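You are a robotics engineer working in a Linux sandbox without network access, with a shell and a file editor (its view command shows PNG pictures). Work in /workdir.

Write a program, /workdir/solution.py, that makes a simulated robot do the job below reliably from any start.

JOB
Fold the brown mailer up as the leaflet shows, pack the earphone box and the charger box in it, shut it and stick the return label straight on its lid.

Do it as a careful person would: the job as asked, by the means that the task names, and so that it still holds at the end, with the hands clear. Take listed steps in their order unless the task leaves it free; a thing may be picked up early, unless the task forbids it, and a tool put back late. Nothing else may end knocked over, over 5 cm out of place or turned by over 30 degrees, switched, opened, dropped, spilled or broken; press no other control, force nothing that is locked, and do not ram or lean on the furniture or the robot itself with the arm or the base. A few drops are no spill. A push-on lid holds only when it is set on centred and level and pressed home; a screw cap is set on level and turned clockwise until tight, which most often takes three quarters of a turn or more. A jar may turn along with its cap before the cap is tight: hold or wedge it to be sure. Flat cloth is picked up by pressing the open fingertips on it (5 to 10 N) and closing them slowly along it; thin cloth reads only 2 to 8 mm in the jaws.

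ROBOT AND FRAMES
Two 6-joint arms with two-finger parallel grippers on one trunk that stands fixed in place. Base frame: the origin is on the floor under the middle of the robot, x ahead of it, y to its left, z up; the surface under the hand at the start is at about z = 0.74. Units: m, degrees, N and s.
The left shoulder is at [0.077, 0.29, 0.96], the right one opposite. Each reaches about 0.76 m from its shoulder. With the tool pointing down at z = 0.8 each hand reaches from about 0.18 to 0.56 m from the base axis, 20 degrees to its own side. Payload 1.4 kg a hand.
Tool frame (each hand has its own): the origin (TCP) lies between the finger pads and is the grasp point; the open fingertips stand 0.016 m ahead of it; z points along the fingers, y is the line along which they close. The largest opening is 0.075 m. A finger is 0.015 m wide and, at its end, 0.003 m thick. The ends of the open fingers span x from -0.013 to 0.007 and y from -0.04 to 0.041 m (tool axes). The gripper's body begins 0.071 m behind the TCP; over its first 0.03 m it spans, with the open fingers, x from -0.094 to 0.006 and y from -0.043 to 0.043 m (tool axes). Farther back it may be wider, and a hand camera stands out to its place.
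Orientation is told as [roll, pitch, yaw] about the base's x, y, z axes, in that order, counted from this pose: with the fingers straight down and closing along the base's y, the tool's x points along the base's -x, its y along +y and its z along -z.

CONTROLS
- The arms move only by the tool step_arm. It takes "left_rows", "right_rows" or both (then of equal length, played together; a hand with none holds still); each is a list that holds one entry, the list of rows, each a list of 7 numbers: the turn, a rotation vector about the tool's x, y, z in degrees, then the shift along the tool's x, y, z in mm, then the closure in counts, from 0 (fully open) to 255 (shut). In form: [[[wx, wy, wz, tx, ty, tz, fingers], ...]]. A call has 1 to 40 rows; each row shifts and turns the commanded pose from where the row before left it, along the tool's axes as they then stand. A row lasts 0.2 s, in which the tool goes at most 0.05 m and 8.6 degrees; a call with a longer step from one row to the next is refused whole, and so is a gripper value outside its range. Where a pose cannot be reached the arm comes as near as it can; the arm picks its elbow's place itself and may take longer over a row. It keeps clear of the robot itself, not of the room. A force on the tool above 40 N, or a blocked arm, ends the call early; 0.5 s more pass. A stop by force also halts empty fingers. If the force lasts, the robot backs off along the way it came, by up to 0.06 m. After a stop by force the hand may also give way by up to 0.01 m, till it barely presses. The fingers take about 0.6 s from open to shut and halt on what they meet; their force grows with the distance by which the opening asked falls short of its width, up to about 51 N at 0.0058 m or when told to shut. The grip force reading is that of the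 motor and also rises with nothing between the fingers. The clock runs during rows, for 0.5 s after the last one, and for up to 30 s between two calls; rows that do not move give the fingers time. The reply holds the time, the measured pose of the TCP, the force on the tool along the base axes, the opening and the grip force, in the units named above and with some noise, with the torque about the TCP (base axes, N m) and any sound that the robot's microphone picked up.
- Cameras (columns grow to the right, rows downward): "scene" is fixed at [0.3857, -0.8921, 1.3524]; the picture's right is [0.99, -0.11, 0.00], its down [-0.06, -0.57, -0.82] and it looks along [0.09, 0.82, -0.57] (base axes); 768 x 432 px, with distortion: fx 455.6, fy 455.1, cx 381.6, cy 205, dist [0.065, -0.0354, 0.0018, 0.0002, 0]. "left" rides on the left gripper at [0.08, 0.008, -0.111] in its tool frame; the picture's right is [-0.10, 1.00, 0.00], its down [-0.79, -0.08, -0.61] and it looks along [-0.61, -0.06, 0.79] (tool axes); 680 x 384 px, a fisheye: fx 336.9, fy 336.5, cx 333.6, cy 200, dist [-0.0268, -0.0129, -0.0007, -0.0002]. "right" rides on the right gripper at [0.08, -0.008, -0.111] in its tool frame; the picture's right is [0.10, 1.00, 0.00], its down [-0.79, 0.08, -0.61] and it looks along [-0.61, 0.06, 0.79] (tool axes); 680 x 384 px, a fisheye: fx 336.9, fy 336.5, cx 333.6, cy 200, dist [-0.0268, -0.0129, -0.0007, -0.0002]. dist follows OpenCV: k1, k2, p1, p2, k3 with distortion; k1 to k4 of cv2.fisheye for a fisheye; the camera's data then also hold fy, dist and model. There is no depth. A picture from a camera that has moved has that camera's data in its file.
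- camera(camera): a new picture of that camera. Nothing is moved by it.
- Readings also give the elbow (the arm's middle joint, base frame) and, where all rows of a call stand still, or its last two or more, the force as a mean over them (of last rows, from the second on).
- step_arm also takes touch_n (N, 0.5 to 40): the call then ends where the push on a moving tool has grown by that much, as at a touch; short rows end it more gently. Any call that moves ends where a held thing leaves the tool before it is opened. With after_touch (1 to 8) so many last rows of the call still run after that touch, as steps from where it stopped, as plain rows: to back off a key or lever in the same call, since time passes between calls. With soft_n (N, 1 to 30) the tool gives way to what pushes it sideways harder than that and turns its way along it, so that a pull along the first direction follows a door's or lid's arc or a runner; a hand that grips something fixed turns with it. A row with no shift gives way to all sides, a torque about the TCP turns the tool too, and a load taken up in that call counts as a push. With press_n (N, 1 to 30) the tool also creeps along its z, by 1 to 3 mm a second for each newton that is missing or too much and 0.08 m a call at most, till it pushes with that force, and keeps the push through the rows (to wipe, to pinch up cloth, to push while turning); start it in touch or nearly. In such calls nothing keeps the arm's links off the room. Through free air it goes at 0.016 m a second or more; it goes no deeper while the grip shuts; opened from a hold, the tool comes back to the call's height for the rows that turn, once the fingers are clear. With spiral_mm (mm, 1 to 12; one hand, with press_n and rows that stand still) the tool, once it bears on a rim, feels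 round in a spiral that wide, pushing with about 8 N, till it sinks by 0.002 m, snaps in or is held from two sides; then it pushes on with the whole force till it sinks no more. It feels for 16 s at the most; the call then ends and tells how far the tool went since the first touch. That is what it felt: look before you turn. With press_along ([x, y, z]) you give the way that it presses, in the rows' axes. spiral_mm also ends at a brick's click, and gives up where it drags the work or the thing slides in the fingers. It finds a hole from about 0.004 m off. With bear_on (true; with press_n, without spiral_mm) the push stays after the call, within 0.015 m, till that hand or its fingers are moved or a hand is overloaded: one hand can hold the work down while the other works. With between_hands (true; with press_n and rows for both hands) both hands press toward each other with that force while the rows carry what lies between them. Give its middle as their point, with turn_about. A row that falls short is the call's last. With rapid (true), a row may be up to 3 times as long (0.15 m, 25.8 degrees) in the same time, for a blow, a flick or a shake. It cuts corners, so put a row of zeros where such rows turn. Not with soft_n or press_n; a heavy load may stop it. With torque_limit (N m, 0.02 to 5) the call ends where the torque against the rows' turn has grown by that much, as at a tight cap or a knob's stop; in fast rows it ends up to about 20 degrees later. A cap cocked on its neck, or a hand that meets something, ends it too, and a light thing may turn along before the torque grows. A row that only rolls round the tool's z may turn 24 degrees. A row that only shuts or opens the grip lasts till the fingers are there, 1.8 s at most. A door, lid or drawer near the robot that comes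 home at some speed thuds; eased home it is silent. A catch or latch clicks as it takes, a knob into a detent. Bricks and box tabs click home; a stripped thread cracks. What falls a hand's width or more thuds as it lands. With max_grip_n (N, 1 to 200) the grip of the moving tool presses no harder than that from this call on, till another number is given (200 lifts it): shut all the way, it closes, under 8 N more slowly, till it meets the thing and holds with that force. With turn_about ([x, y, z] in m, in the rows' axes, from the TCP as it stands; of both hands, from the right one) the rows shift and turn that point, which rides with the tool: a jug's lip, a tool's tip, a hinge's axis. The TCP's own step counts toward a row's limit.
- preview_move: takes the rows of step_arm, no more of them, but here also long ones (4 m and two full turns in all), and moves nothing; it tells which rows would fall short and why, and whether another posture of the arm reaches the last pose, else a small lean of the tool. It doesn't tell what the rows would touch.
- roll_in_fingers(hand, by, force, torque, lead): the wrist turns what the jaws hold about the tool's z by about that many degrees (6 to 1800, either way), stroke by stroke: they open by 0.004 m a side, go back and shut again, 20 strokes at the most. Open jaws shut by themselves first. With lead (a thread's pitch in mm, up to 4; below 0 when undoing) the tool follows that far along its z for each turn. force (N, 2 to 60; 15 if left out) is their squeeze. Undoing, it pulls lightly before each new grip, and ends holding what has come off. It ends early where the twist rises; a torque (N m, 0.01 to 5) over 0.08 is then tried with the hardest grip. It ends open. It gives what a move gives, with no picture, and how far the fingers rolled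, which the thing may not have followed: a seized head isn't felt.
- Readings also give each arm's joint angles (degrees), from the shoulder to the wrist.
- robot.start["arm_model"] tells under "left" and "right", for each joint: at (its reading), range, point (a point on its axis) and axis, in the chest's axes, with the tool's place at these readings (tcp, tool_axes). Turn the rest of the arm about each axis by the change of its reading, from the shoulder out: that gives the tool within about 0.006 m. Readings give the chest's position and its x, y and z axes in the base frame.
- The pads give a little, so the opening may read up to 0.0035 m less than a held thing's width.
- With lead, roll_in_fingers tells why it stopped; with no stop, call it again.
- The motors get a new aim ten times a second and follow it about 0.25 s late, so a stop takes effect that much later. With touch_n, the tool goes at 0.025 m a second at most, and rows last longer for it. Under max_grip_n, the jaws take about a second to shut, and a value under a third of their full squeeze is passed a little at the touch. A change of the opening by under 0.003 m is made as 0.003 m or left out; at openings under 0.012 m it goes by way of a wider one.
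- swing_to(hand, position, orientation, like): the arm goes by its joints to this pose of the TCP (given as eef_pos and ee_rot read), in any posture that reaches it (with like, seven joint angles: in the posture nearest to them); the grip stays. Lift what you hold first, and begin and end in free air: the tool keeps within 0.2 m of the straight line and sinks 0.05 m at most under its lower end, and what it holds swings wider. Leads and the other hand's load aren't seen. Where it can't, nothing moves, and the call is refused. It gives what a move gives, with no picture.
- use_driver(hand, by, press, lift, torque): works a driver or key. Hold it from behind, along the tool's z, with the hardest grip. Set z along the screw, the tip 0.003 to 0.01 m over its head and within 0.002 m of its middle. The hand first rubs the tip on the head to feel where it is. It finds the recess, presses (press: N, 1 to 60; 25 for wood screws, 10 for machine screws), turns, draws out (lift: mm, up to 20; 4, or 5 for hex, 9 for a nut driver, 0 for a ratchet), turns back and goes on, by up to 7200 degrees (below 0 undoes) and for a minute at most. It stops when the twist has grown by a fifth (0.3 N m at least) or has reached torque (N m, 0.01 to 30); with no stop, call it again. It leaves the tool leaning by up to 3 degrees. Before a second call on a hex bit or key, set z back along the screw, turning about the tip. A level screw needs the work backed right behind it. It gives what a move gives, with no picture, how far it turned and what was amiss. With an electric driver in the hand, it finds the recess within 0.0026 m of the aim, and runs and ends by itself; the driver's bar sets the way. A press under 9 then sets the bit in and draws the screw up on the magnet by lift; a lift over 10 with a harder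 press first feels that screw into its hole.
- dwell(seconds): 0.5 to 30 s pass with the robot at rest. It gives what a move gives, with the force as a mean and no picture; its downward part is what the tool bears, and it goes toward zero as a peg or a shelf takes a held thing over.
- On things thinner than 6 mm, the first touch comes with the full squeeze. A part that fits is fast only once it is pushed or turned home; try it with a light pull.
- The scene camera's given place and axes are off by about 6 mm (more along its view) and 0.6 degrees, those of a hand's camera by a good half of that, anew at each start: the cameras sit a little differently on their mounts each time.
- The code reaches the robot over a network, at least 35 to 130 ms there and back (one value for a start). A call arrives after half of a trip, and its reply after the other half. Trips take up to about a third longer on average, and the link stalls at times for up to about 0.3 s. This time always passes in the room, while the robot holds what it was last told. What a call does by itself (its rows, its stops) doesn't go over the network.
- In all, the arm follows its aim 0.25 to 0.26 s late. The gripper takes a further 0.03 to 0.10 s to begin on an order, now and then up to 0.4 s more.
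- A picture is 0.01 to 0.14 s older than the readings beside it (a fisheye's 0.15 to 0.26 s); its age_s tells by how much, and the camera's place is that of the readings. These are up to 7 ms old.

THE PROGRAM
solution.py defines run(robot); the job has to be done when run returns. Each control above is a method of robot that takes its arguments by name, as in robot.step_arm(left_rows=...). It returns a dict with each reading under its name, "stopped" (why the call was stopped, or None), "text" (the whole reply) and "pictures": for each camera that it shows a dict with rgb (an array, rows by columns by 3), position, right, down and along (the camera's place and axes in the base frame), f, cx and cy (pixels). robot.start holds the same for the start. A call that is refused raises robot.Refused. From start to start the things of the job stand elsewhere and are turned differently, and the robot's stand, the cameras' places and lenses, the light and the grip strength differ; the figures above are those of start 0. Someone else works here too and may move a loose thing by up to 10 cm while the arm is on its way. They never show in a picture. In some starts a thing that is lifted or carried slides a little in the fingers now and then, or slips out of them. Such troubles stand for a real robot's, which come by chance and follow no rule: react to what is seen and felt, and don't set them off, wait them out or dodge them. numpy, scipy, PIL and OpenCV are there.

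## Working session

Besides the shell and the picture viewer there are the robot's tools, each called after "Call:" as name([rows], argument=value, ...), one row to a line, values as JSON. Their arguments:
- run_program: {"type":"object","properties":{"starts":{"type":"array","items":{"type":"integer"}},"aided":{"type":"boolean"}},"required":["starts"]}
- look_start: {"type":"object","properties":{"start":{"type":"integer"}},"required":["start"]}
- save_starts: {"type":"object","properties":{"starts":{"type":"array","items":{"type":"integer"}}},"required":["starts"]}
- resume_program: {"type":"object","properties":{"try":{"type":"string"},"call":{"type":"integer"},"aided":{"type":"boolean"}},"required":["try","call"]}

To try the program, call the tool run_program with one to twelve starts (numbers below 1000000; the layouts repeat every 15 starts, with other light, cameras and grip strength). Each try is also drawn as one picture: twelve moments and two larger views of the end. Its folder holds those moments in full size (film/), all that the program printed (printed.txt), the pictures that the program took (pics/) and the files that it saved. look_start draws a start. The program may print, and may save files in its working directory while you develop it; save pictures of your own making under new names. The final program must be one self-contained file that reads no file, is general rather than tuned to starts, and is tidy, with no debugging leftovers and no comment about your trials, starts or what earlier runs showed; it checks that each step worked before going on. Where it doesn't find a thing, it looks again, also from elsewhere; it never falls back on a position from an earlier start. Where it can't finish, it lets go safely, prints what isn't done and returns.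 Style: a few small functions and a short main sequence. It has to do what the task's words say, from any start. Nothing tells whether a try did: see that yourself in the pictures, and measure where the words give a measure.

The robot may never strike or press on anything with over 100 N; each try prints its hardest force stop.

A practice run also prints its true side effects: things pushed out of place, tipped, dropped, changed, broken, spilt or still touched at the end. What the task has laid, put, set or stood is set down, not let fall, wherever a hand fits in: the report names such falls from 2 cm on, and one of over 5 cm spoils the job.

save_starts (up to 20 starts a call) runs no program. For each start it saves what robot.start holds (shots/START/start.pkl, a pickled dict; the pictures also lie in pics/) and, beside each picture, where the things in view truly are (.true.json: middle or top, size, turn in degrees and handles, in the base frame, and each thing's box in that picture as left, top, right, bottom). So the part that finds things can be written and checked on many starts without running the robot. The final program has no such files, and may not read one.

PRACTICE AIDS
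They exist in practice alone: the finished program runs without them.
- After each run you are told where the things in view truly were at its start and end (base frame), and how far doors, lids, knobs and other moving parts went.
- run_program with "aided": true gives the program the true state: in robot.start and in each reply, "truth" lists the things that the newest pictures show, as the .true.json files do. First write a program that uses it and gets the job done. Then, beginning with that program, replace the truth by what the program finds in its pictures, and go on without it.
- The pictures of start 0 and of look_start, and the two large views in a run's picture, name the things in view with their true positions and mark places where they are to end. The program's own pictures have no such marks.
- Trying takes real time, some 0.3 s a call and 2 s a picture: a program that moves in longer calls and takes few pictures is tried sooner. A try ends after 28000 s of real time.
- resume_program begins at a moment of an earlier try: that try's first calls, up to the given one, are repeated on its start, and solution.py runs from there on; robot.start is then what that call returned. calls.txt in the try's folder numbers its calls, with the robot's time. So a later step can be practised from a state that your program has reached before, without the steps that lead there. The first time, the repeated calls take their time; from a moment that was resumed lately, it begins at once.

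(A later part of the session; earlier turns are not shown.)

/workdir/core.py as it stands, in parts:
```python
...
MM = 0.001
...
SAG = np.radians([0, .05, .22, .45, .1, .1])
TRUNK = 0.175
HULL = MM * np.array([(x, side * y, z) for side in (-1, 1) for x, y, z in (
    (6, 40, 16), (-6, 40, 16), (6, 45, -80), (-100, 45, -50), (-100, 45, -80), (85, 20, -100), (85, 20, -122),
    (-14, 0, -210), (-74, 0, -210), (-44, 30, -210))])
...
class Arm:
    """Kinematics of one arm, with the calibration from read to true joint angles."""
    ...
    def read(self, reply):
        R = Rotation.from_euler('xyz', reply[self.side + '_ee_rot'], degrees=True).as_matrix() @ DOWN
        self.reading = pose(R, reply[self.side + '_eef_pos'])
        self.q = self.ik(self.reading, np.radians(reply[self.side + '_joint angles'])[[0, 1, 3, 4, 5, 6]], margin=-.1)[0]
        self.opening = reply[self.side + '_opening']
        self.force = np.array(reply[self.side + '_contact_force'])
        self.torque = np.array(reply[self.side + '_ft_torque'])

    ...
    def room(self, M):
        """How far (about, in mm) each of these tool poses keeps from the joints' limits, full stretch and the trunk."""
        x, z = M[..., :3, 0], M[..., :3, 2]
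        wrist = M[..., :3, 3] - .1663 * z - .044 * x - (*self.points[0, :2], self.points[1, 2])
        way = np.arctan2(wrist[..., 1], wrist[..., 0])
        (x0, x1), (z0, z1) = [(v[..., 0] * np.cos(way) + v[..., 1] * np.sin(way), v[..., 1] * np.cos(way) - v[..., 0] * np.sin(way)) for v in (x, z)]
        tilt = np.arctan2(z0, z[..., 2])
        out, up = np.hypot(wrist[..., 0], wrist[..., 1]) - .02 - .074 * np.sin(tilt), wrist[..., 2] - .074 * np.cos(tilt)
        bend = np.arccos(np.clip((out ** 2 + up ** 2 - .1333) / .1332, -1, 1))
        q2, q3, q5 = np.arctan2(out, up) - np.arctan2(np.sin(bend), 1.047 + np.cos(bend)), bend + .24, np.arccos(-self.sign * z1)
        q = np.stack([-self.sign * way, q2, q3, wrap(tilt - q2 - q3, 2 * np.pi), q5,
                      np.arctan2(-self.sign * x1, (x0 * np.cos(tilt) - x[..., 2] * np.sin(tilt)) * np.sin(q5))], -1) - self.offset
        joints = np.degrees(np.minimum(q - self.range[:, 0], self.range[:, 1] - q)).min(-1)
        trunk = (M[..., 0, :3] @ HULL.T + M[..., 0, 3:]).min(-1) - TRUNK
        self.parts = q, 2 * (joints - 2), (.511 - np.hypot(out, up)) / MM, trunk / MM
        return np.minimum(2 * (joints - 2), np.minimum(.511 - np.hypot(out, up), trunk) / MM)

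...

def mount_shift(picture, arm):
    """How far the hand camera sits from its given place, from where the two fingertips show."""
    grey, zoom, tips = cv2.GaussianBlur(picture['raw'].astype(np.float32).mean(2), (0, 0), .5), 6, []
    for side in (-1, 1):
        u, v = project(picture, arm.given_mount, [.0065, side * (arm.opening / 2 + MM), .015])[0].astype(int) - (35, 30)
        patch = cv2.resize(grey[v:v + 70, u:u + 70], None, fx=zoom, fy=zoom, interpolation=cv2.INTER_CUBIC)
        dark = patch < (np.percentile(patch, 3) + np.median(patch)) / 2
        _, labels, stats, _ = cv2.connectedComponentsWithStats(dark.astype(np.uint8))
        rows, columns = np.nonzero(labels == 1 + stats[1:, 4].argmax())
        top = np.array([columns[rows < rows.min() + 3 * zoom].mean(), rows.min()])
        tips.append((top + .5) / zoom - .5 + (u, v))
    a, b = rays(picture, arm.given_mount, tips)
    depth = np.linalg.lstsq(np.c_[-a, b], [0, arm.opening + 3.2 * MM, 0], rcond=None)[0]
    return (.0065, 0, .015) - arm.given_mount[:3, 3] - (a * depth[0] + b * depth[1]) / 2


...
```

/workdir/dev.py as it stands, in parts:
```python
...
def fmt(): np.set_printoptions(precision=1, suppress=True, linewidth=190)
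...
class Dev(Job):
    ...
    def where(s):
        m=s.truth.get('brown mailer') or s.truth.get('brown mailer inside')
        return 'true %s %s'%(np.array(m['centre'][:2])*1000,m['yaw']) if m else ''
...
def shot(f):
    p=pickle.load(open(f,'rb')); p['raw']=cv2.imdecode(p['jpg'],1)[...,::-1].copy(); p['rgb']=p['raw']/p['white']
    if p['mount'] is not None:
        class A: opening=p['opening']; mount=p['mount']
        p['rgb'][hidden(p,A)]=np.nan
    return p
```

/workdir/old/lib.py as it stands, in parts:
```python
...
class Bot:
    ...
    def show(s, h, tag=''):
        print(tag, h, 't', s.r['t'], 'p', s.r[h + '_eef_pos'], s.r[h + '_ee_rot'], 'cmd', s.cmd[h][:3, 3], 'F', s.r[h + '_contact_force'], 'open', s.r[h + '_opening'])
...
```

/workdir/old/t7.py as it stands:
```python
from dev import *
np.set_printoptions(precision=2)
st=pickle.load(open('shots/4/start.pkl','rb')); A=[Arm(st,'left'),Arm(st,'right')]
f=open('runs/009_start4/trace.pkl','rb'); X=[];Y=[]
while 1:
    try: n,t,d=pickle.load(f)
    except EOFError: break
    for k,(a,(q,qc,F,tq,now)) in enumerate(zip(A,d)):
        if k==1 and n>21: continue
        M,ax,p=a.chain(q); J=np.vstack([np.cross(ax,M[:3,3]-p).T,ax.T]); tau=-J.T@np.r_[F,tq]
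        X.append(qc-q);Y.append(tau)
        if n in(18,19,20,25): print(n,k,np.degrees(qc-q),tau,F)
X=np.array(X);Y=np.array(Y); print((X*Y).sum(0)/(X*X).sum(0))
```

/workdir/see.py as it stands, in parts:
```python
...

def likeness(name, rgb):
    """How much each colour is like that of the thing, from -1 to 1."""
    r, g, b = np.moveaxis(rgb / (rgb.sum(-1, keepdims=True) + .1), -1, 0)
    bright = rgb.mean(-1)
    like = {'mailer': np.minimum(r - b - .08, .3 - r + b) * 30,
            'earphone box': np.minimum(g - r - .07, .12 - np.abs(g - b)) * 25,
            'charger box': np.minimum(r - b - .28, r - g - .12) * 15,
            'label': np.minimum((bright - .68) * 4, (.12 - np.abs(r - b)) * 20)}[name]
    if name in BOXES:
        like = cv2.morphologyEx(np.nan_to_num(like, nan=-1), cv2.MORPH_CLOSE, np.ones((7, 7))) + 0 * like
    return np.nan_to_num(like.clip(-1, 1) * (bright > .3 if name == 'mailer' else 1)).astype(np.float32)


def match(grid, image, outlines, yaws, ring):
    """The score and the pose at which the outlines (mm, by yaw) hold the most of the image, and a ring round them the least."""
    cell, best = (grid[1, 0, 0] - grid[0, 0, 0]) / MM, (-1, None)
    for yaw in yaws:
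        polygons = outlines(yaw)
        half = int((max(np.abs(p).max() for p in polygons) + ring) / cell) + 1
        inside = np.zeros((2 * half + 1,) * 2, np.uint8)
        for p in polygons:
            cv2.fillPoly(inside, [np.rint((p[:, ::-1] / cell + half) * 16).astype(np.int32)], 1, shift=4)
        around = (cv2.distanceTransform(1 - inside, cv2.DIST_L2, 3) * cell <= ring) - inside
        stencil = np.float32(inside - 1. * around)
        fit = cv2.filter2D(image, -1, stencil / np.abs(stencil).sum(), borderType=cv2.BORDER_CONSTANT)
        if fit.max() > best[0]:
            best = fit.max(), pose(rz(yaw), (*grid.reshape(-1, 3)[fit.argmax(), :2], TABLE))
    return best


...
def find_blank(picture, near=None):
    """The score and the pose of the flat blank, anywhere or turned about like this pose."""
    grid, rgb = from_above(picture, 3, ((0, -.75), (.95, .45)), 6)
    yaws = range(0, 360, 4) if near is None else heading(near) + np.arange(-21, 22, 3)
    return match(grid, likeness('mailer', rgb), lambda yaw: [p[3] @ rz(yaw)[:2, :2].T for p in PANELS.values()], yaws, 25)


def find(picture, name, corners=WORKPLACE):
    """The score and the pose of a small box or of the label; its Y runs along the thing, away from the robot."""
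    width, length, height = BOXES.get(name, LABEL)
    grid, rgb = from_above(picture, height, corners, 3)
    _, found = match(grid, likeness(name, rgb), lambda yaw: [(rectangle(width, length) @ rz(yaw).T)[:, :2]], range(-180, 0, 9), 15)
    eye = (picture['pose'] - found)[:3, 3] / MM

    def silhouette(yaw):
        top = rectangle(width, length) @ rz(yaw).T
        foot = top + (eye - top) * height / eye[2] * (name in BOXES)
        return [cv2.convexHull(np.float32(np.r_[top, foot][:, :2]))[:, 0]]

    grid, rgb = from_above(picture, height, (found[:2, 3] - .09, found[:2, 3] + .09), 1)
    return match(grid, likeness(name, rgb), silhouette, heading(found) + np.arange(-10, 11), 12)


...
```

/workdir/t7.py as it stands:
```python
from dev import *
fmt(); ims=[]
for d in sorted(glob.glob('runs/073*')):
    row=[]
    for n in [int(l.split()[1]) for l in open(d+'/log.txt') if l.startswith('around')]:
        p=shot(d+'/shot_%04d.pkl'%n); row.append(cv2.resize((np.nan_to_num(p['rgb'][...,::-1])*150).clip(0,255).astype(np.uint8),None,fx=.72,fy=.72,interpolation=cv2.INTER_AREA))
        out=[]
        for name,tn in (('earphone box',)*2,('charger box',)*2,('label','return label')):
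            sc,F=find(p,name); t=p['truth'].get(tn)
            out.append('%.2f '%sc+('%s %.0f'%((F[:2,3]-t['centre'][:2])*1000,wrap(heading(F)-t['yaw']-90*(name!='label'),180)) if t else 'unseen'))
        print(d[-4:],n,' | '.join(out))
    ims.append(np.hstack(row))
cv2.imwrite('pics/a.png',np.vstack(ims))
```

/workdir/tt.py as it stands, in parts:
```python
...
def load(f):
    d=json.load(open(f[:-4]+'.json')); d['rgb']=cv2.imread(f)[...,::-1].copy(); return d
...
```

View /workdir/pics/a.png

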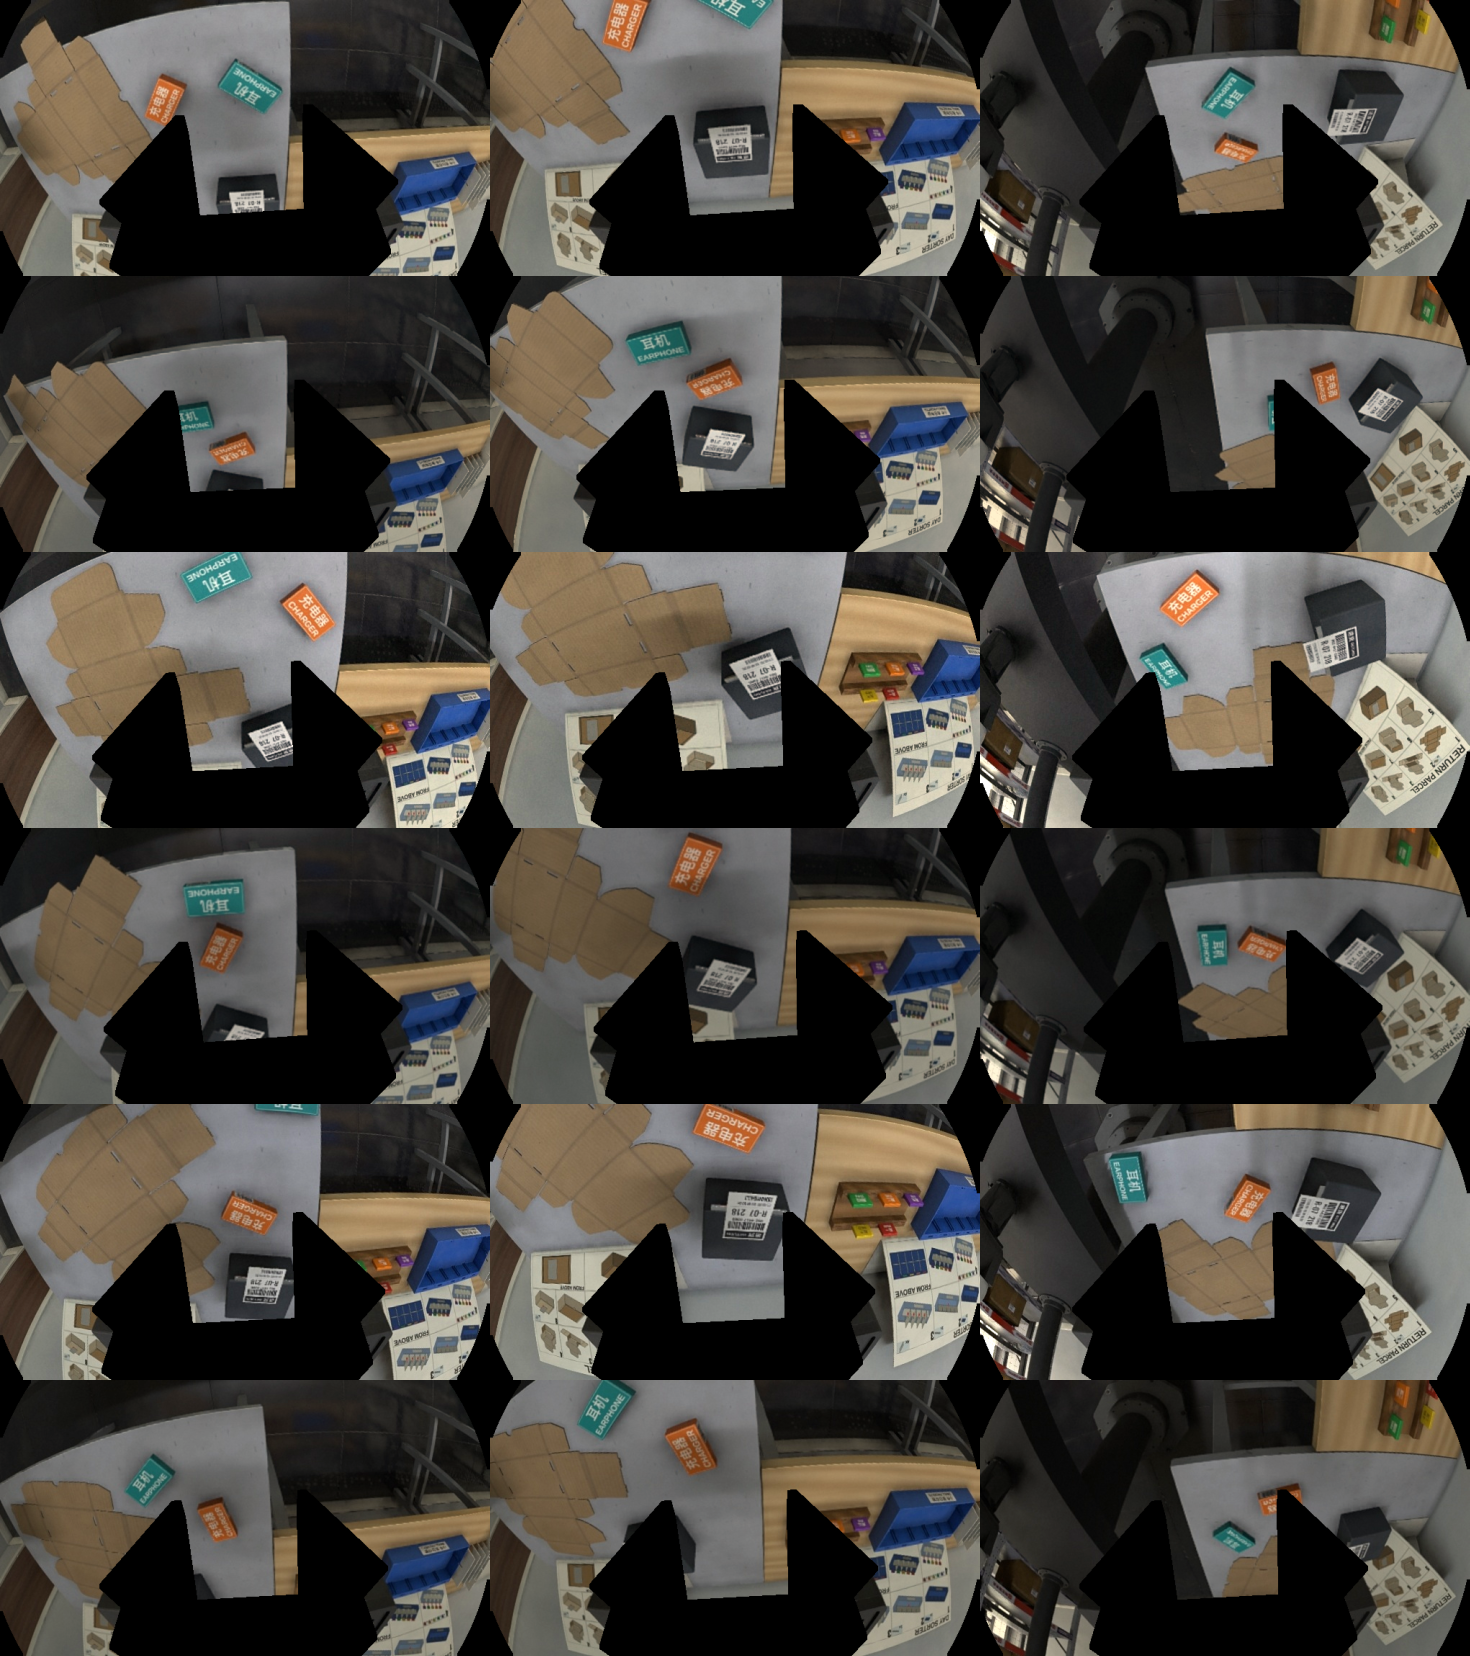

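```bash
cd /workdir; python3 - <<'E'
s=open('/workdir/see.py').read()
a=s.index("def likeness"); b=s.index("def match(")
s=s[:a]+'''def likeness(name, rgb, cell):
    """How much each cell looks like the thing, from -1 to 1; 0 where nothing can be told."""
    def shaped(image, how, size):
        return cv2.morphologyEx(np.nan_to_num(image, nan=-1), how, np.ones((size // cell | 1,) * 2))

    r, g, b = np.moveaxis(rgb / (rgb.sum(-1, keepdims=True) + .1), -1, 0)
    bright = rgb.mean(-1)
    if name == 'mailer':
        like = np.minimum(r - b - .08, .3 - r + b) * 30 * (bright > .3)
    elif name == 'label':
        like = shaped(np.minimum((bright - .65) * 4, (.12 - np.abs(r - b)) * 20), cv2.MORPH_CLOSE, 4)
        like *= shaped(bright, cv2.MORPH_OPEN, 22) < .6
    else:
        like = np.minimum(g - r - .07, .12 - np.abs(g - b)) * 25 if name == 'earphone box' else np.minimum(r - b - .26, r - g - .16) * 25
        like = shaped(like, cv2.MORPH_CLOSE, 14)
    return np.where(np.isfinite(bright), like.clip(-1, 1), 0).astype(np.float32)


'''+s[b:]
s=s.replace("likeness('mailer', rgb)","likeness('mailer', rgb, 6)").replace("_, found = match(grid, likeness(name, rgb)","_, found = match(grid, likeness(name, rgb, 3)").replace("return match(grid, likeness(name, rgb), sil","return match(grid, likeness(name, rgb, 1), sil")
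open('/workdir/see.py','w').write(s)
s=open('/workdir/core.py').read()
s=s.replace('''def mount_shift(picture, arm):
    """How far the hand camera sits from its given place, from where the two fingertips show."""
    grey, zoom, tips = cv2.GaussianBlur(picture['raw'].astype(np.float32).mean(2), (0, 0), .5), 6, []
''','''def mount_shift(pictures, arm):
    """How far the hand camera sits from its given place, from where the open fingertips show against a light ground."""
    picture, zoom, tips = pictures[0], 6, []
    greys = np.sort([p['raw'].mean(2, dtype=np.float32) for p in pictures], 0)
    grey = cv2.GaussianBlur(greys[len(greys) // 2:].mean(0), (0, 0), .5)
''')
s=s.replace("[.0065, side * (arm.opening / 2 + MM), .015]","[.0065, side * .0385, .015]").replace("[0, arm.opening + 3.2 * MM, 0]","[0, .0782, 0]")
s=s.replace("    depth = np.linalg.lstsq(np.c_[-a, b]","    mount_shift.tips = tips; mount_shift.grey = grey\n    depth = np.linalg.lstsq(np.c_[-a, b]")
s=s.replace("        trunk = (M[..., 0, :3] @ HULL.T + M[..., 0, 3:]).min(-1) - TRUNK\n","        ahead, height = (M[..., i, :3] @ HULL.T + M[..., i, 3:] for i in (0, 2))\n        trunk = np.maximum(ahead - .178, np.minimum(ahead - .14, height - .865)).min(-1)\n").replace("TRUNK = 0.175\n","")
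open('/workdir/core.py','w').write(s)
E
python3 t7.py; cat > t8.py <<'E'
from dev import *
fmt(); ims=[]
for d in sorted(glob.glob('runs/073*')):
    i=int(d.split('start')[1]); st=pickle.load(open(f'shots/{i}/start.pkl','rb')); P=[shot(f) for f in sorted(glob.glob(d+'/shot*'))]; row=[]
    for side in ('left','right'):
        a=Arm(st,side); Q=[p for p in P if p['name']==side][:7]
        each=np.array([mount_shift([p],a) for p in Q])*1000
        print(i,side,mount_shift(Q[::2],a)*1000,mount_shift(Q[1::2],a)*1000,mount_shift(Q,a)*1000,'each',each[:,0],each[:,2])
        for t in mount_shift.tips:
            u,v=t.astype(int); c=cv2.cvtColor(cv2.resize((mount_shift.grey[v-15:v+25,u-20:u+20]*1.6).clip(0,255).astype(np.uint8),None,fx=4,fy=4,interpolation=cv2.INTER_CUBIC),8)
            cv2.circle(c,tuple(np.rint((t-(u-20,v-15)+.5)*4).astype(int).tolist()),1,(0,0,255),-1); row.append(c)
    ims.append(np.hstack(row))
cv2.imwrite('pics/a.png',np.vstack([np.hstack(ims[i:i+2]) for i in (0,2,4)]))
E
python3 t8.py
```

```text
art0 97 0.93 [ 6. -3.] -1 | 0.77 [ 1. -3.] -3 | 0.26 [ 2. -7.] 0
art0 100 0.42 [ 5. -2.] 0 | 0.68 [0. 0.] -2 | 0.73 [ 3. -6.] -1
art0 103 0.90 [2. 2.] 1 | 0.63 [-3.  6.] 1 | 0.58 [ 0. -2.] -1
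t110 41 0.58 [ 9. -1.] 4 | 0.69 [10.  1.] 11 | 0.20 [-304.   51.] -68
t110 44 0.94 [8. 1.] 2 | 0.72 [9. 3.] 11 | 0.41 [9. 2.] 0
t110 47 0.27 [8. 4.] 0 | 0.78 [8. 4.] 6 | 0.53 [11.  0.] 0
t111 51 0.88 [ 3. -3.] -2 | 0.86 [ 7. -2.] 1 | 0.47 [ 7. -9.] -4
t111 54 0.19 [ 368. -131.] 61 | 0.46 [281. 228.] 5 | 0.58 [ 5. -6.] -2
t111 57 0.88 [0. 3.] -1 | 0.84 [2. 1.] 2 | 0.49 [ 3. -4.] -2
t112 44 0.95 [-9.  3.] 1 | 0.82 [-9.  4.] 6 | 0.25 [-307.   72.] 30
t112 47 0.20 [276. 179.] -81 | 0.84 [-9.  5.] 1 | 0.59 [-11.   7.] 1
t112 50 0.93 [-12.   9.] 0 | 0.67 [-16.  10.] 1 | 0.51 [-14.  10.] 0
t114 57 0.32 [12.  2.] 1 | 0.81 [9. 2.] 0 | 0.69 [11.  3.] 0
t114 60 0.20 [419.  38.] -77 | 0.75 [10.  4.] 0 | 0.77 [10.  4.] 0
t114 63 0.95 [8. 3.] -2 | 0.79 [9. 4.] 9 | 0.63 [8. 5.] -1
t116 41 0.95 [-4. 11.] 1 | 0.79 [-7. 12.] 1 | 0.23 [-341. -259.] 85
t116 44 0.87 [-4. 14.] 1 | 0.80 [-7. 15.] -4 | 0.22 [-139.  408.] -5
t116 47 0.88 [-9. 19.] 0 | 0.40 [-9. 16.] 6 | 0.21 [-315.  242.] 84
0 left [-1.6 -1.2  2.2] [-1.5 -1.2  2. ] [-1.6 -1.2  2.1] each [ -1.4  -1.5  -7.3 -16.8 -10.8  -1.5  -1.9] [ 2.   2.  -1.3 17.3  6.6  2.1  1. ]
0 right [ 0.9  2.2 -2.1] [ 0.9  2.2 -1.9] [ 0.9  2.2 -2. ] each [  0.9   0.9   1.1   0.8   0.9   1.  -12.5] [-1.9 -1.9 -2.  -1.9 -2.1 -1.9  8.1]
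110 left [-5.6  4.4  3.5] [-5.5  4.4  3.7] [-5.6  4.4  3.6] each [ -5.6  -1.6  -5.6 -13.7  -5.6   5.4] [  3.6  -3.3   3.6  17.1   3.6 -26.9]
110 right [ 4.5  1.5 -7.6] [ 4.4  1.5 -7.5] [ 4.4  1.5 -7.6] each [  4.4   4.4   4.5   4.3  -3.5   4.4 -13.9] [-7.5 -7.4 -7.4 -7.5  5.3 -7.5 10.3]
111 left [0.8 3.9 1.1] [0.8 3.9 1.2] [0.8 3.9 1.1] each [0.8 0.8 0.8 5.2 0.9 0.8 1.1] [ 1.3  1.2  1.2 -9.4  1.2  1.1  0.7]
111 right [-5.2  0.6  3.7] [-5.4  0.7  3.8] [-5.2  0.6  3.7] each [-5.2 -5.1 -5.2 -3.8 -5.2 -5.2 -6. ] [ 3.8  3.6  3.6 -2.1  3.7  3.6  4.9]
112 left [-2.5 -5.8  2.5] [-2.5 -5.8  2.5] [-2.5 -5.8  2.4] each [-2.5 -2.5 -3.8 -2.4 -6.2  8.3 -7.9] [  2.6   2.6  -4.6   2.5  -0.7 -19.4  -0.4]
112 right [ 1.8 -4.7 -6.5] [ 1.8 -4.7 -6.6] [ 1.8 -4.7 -6.5] each [1.9 1.7 2.1 1.8 1.8 1.8 1.2] [-6.4 -6.5 -7.4 -6.5 -6.5 -6.6 -5.7]
114 left [1.3 1.3 1.9] [1.1 1.2 2.1] [1.2 1.3 2. ] each [-11.4   1.1  -9.5   5.4 -11.4   1.1 -12.4] [ 17.    2.1  17.8 -12.1  22.5   2.2  11.3]
114 right [ 1.  -1.9  1.6] [ 1.  -1.9  1.6] [ 1.  -1.9  1.6] each [ 1.1  1.   1.1  1.   0.8  1.1 -9.8] [ 1.6  1.6  1.4  1.6  1.8  1.4 12.6]
116 left [1.3 2.1 1.9] [-8.3 -2.4 12.3] [1.3 2.1 1.8] each [  1.3 -13.8   1.2  -9.8   1.3  -9.9] [ 1.8 -4.7  2.  10.4  2.1  0.1]
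116 right [ 3.6 -1.9 -6.2] [ 3.8 -1.9 -6.7] [ 3.8 -1.9 -6.6] each [-12.4   3.7   3.9   4.9   0.3   3.8 -12.7] [12.  -6.6 -6.6 -8.8 -0.6 -6.6  8. ]
```

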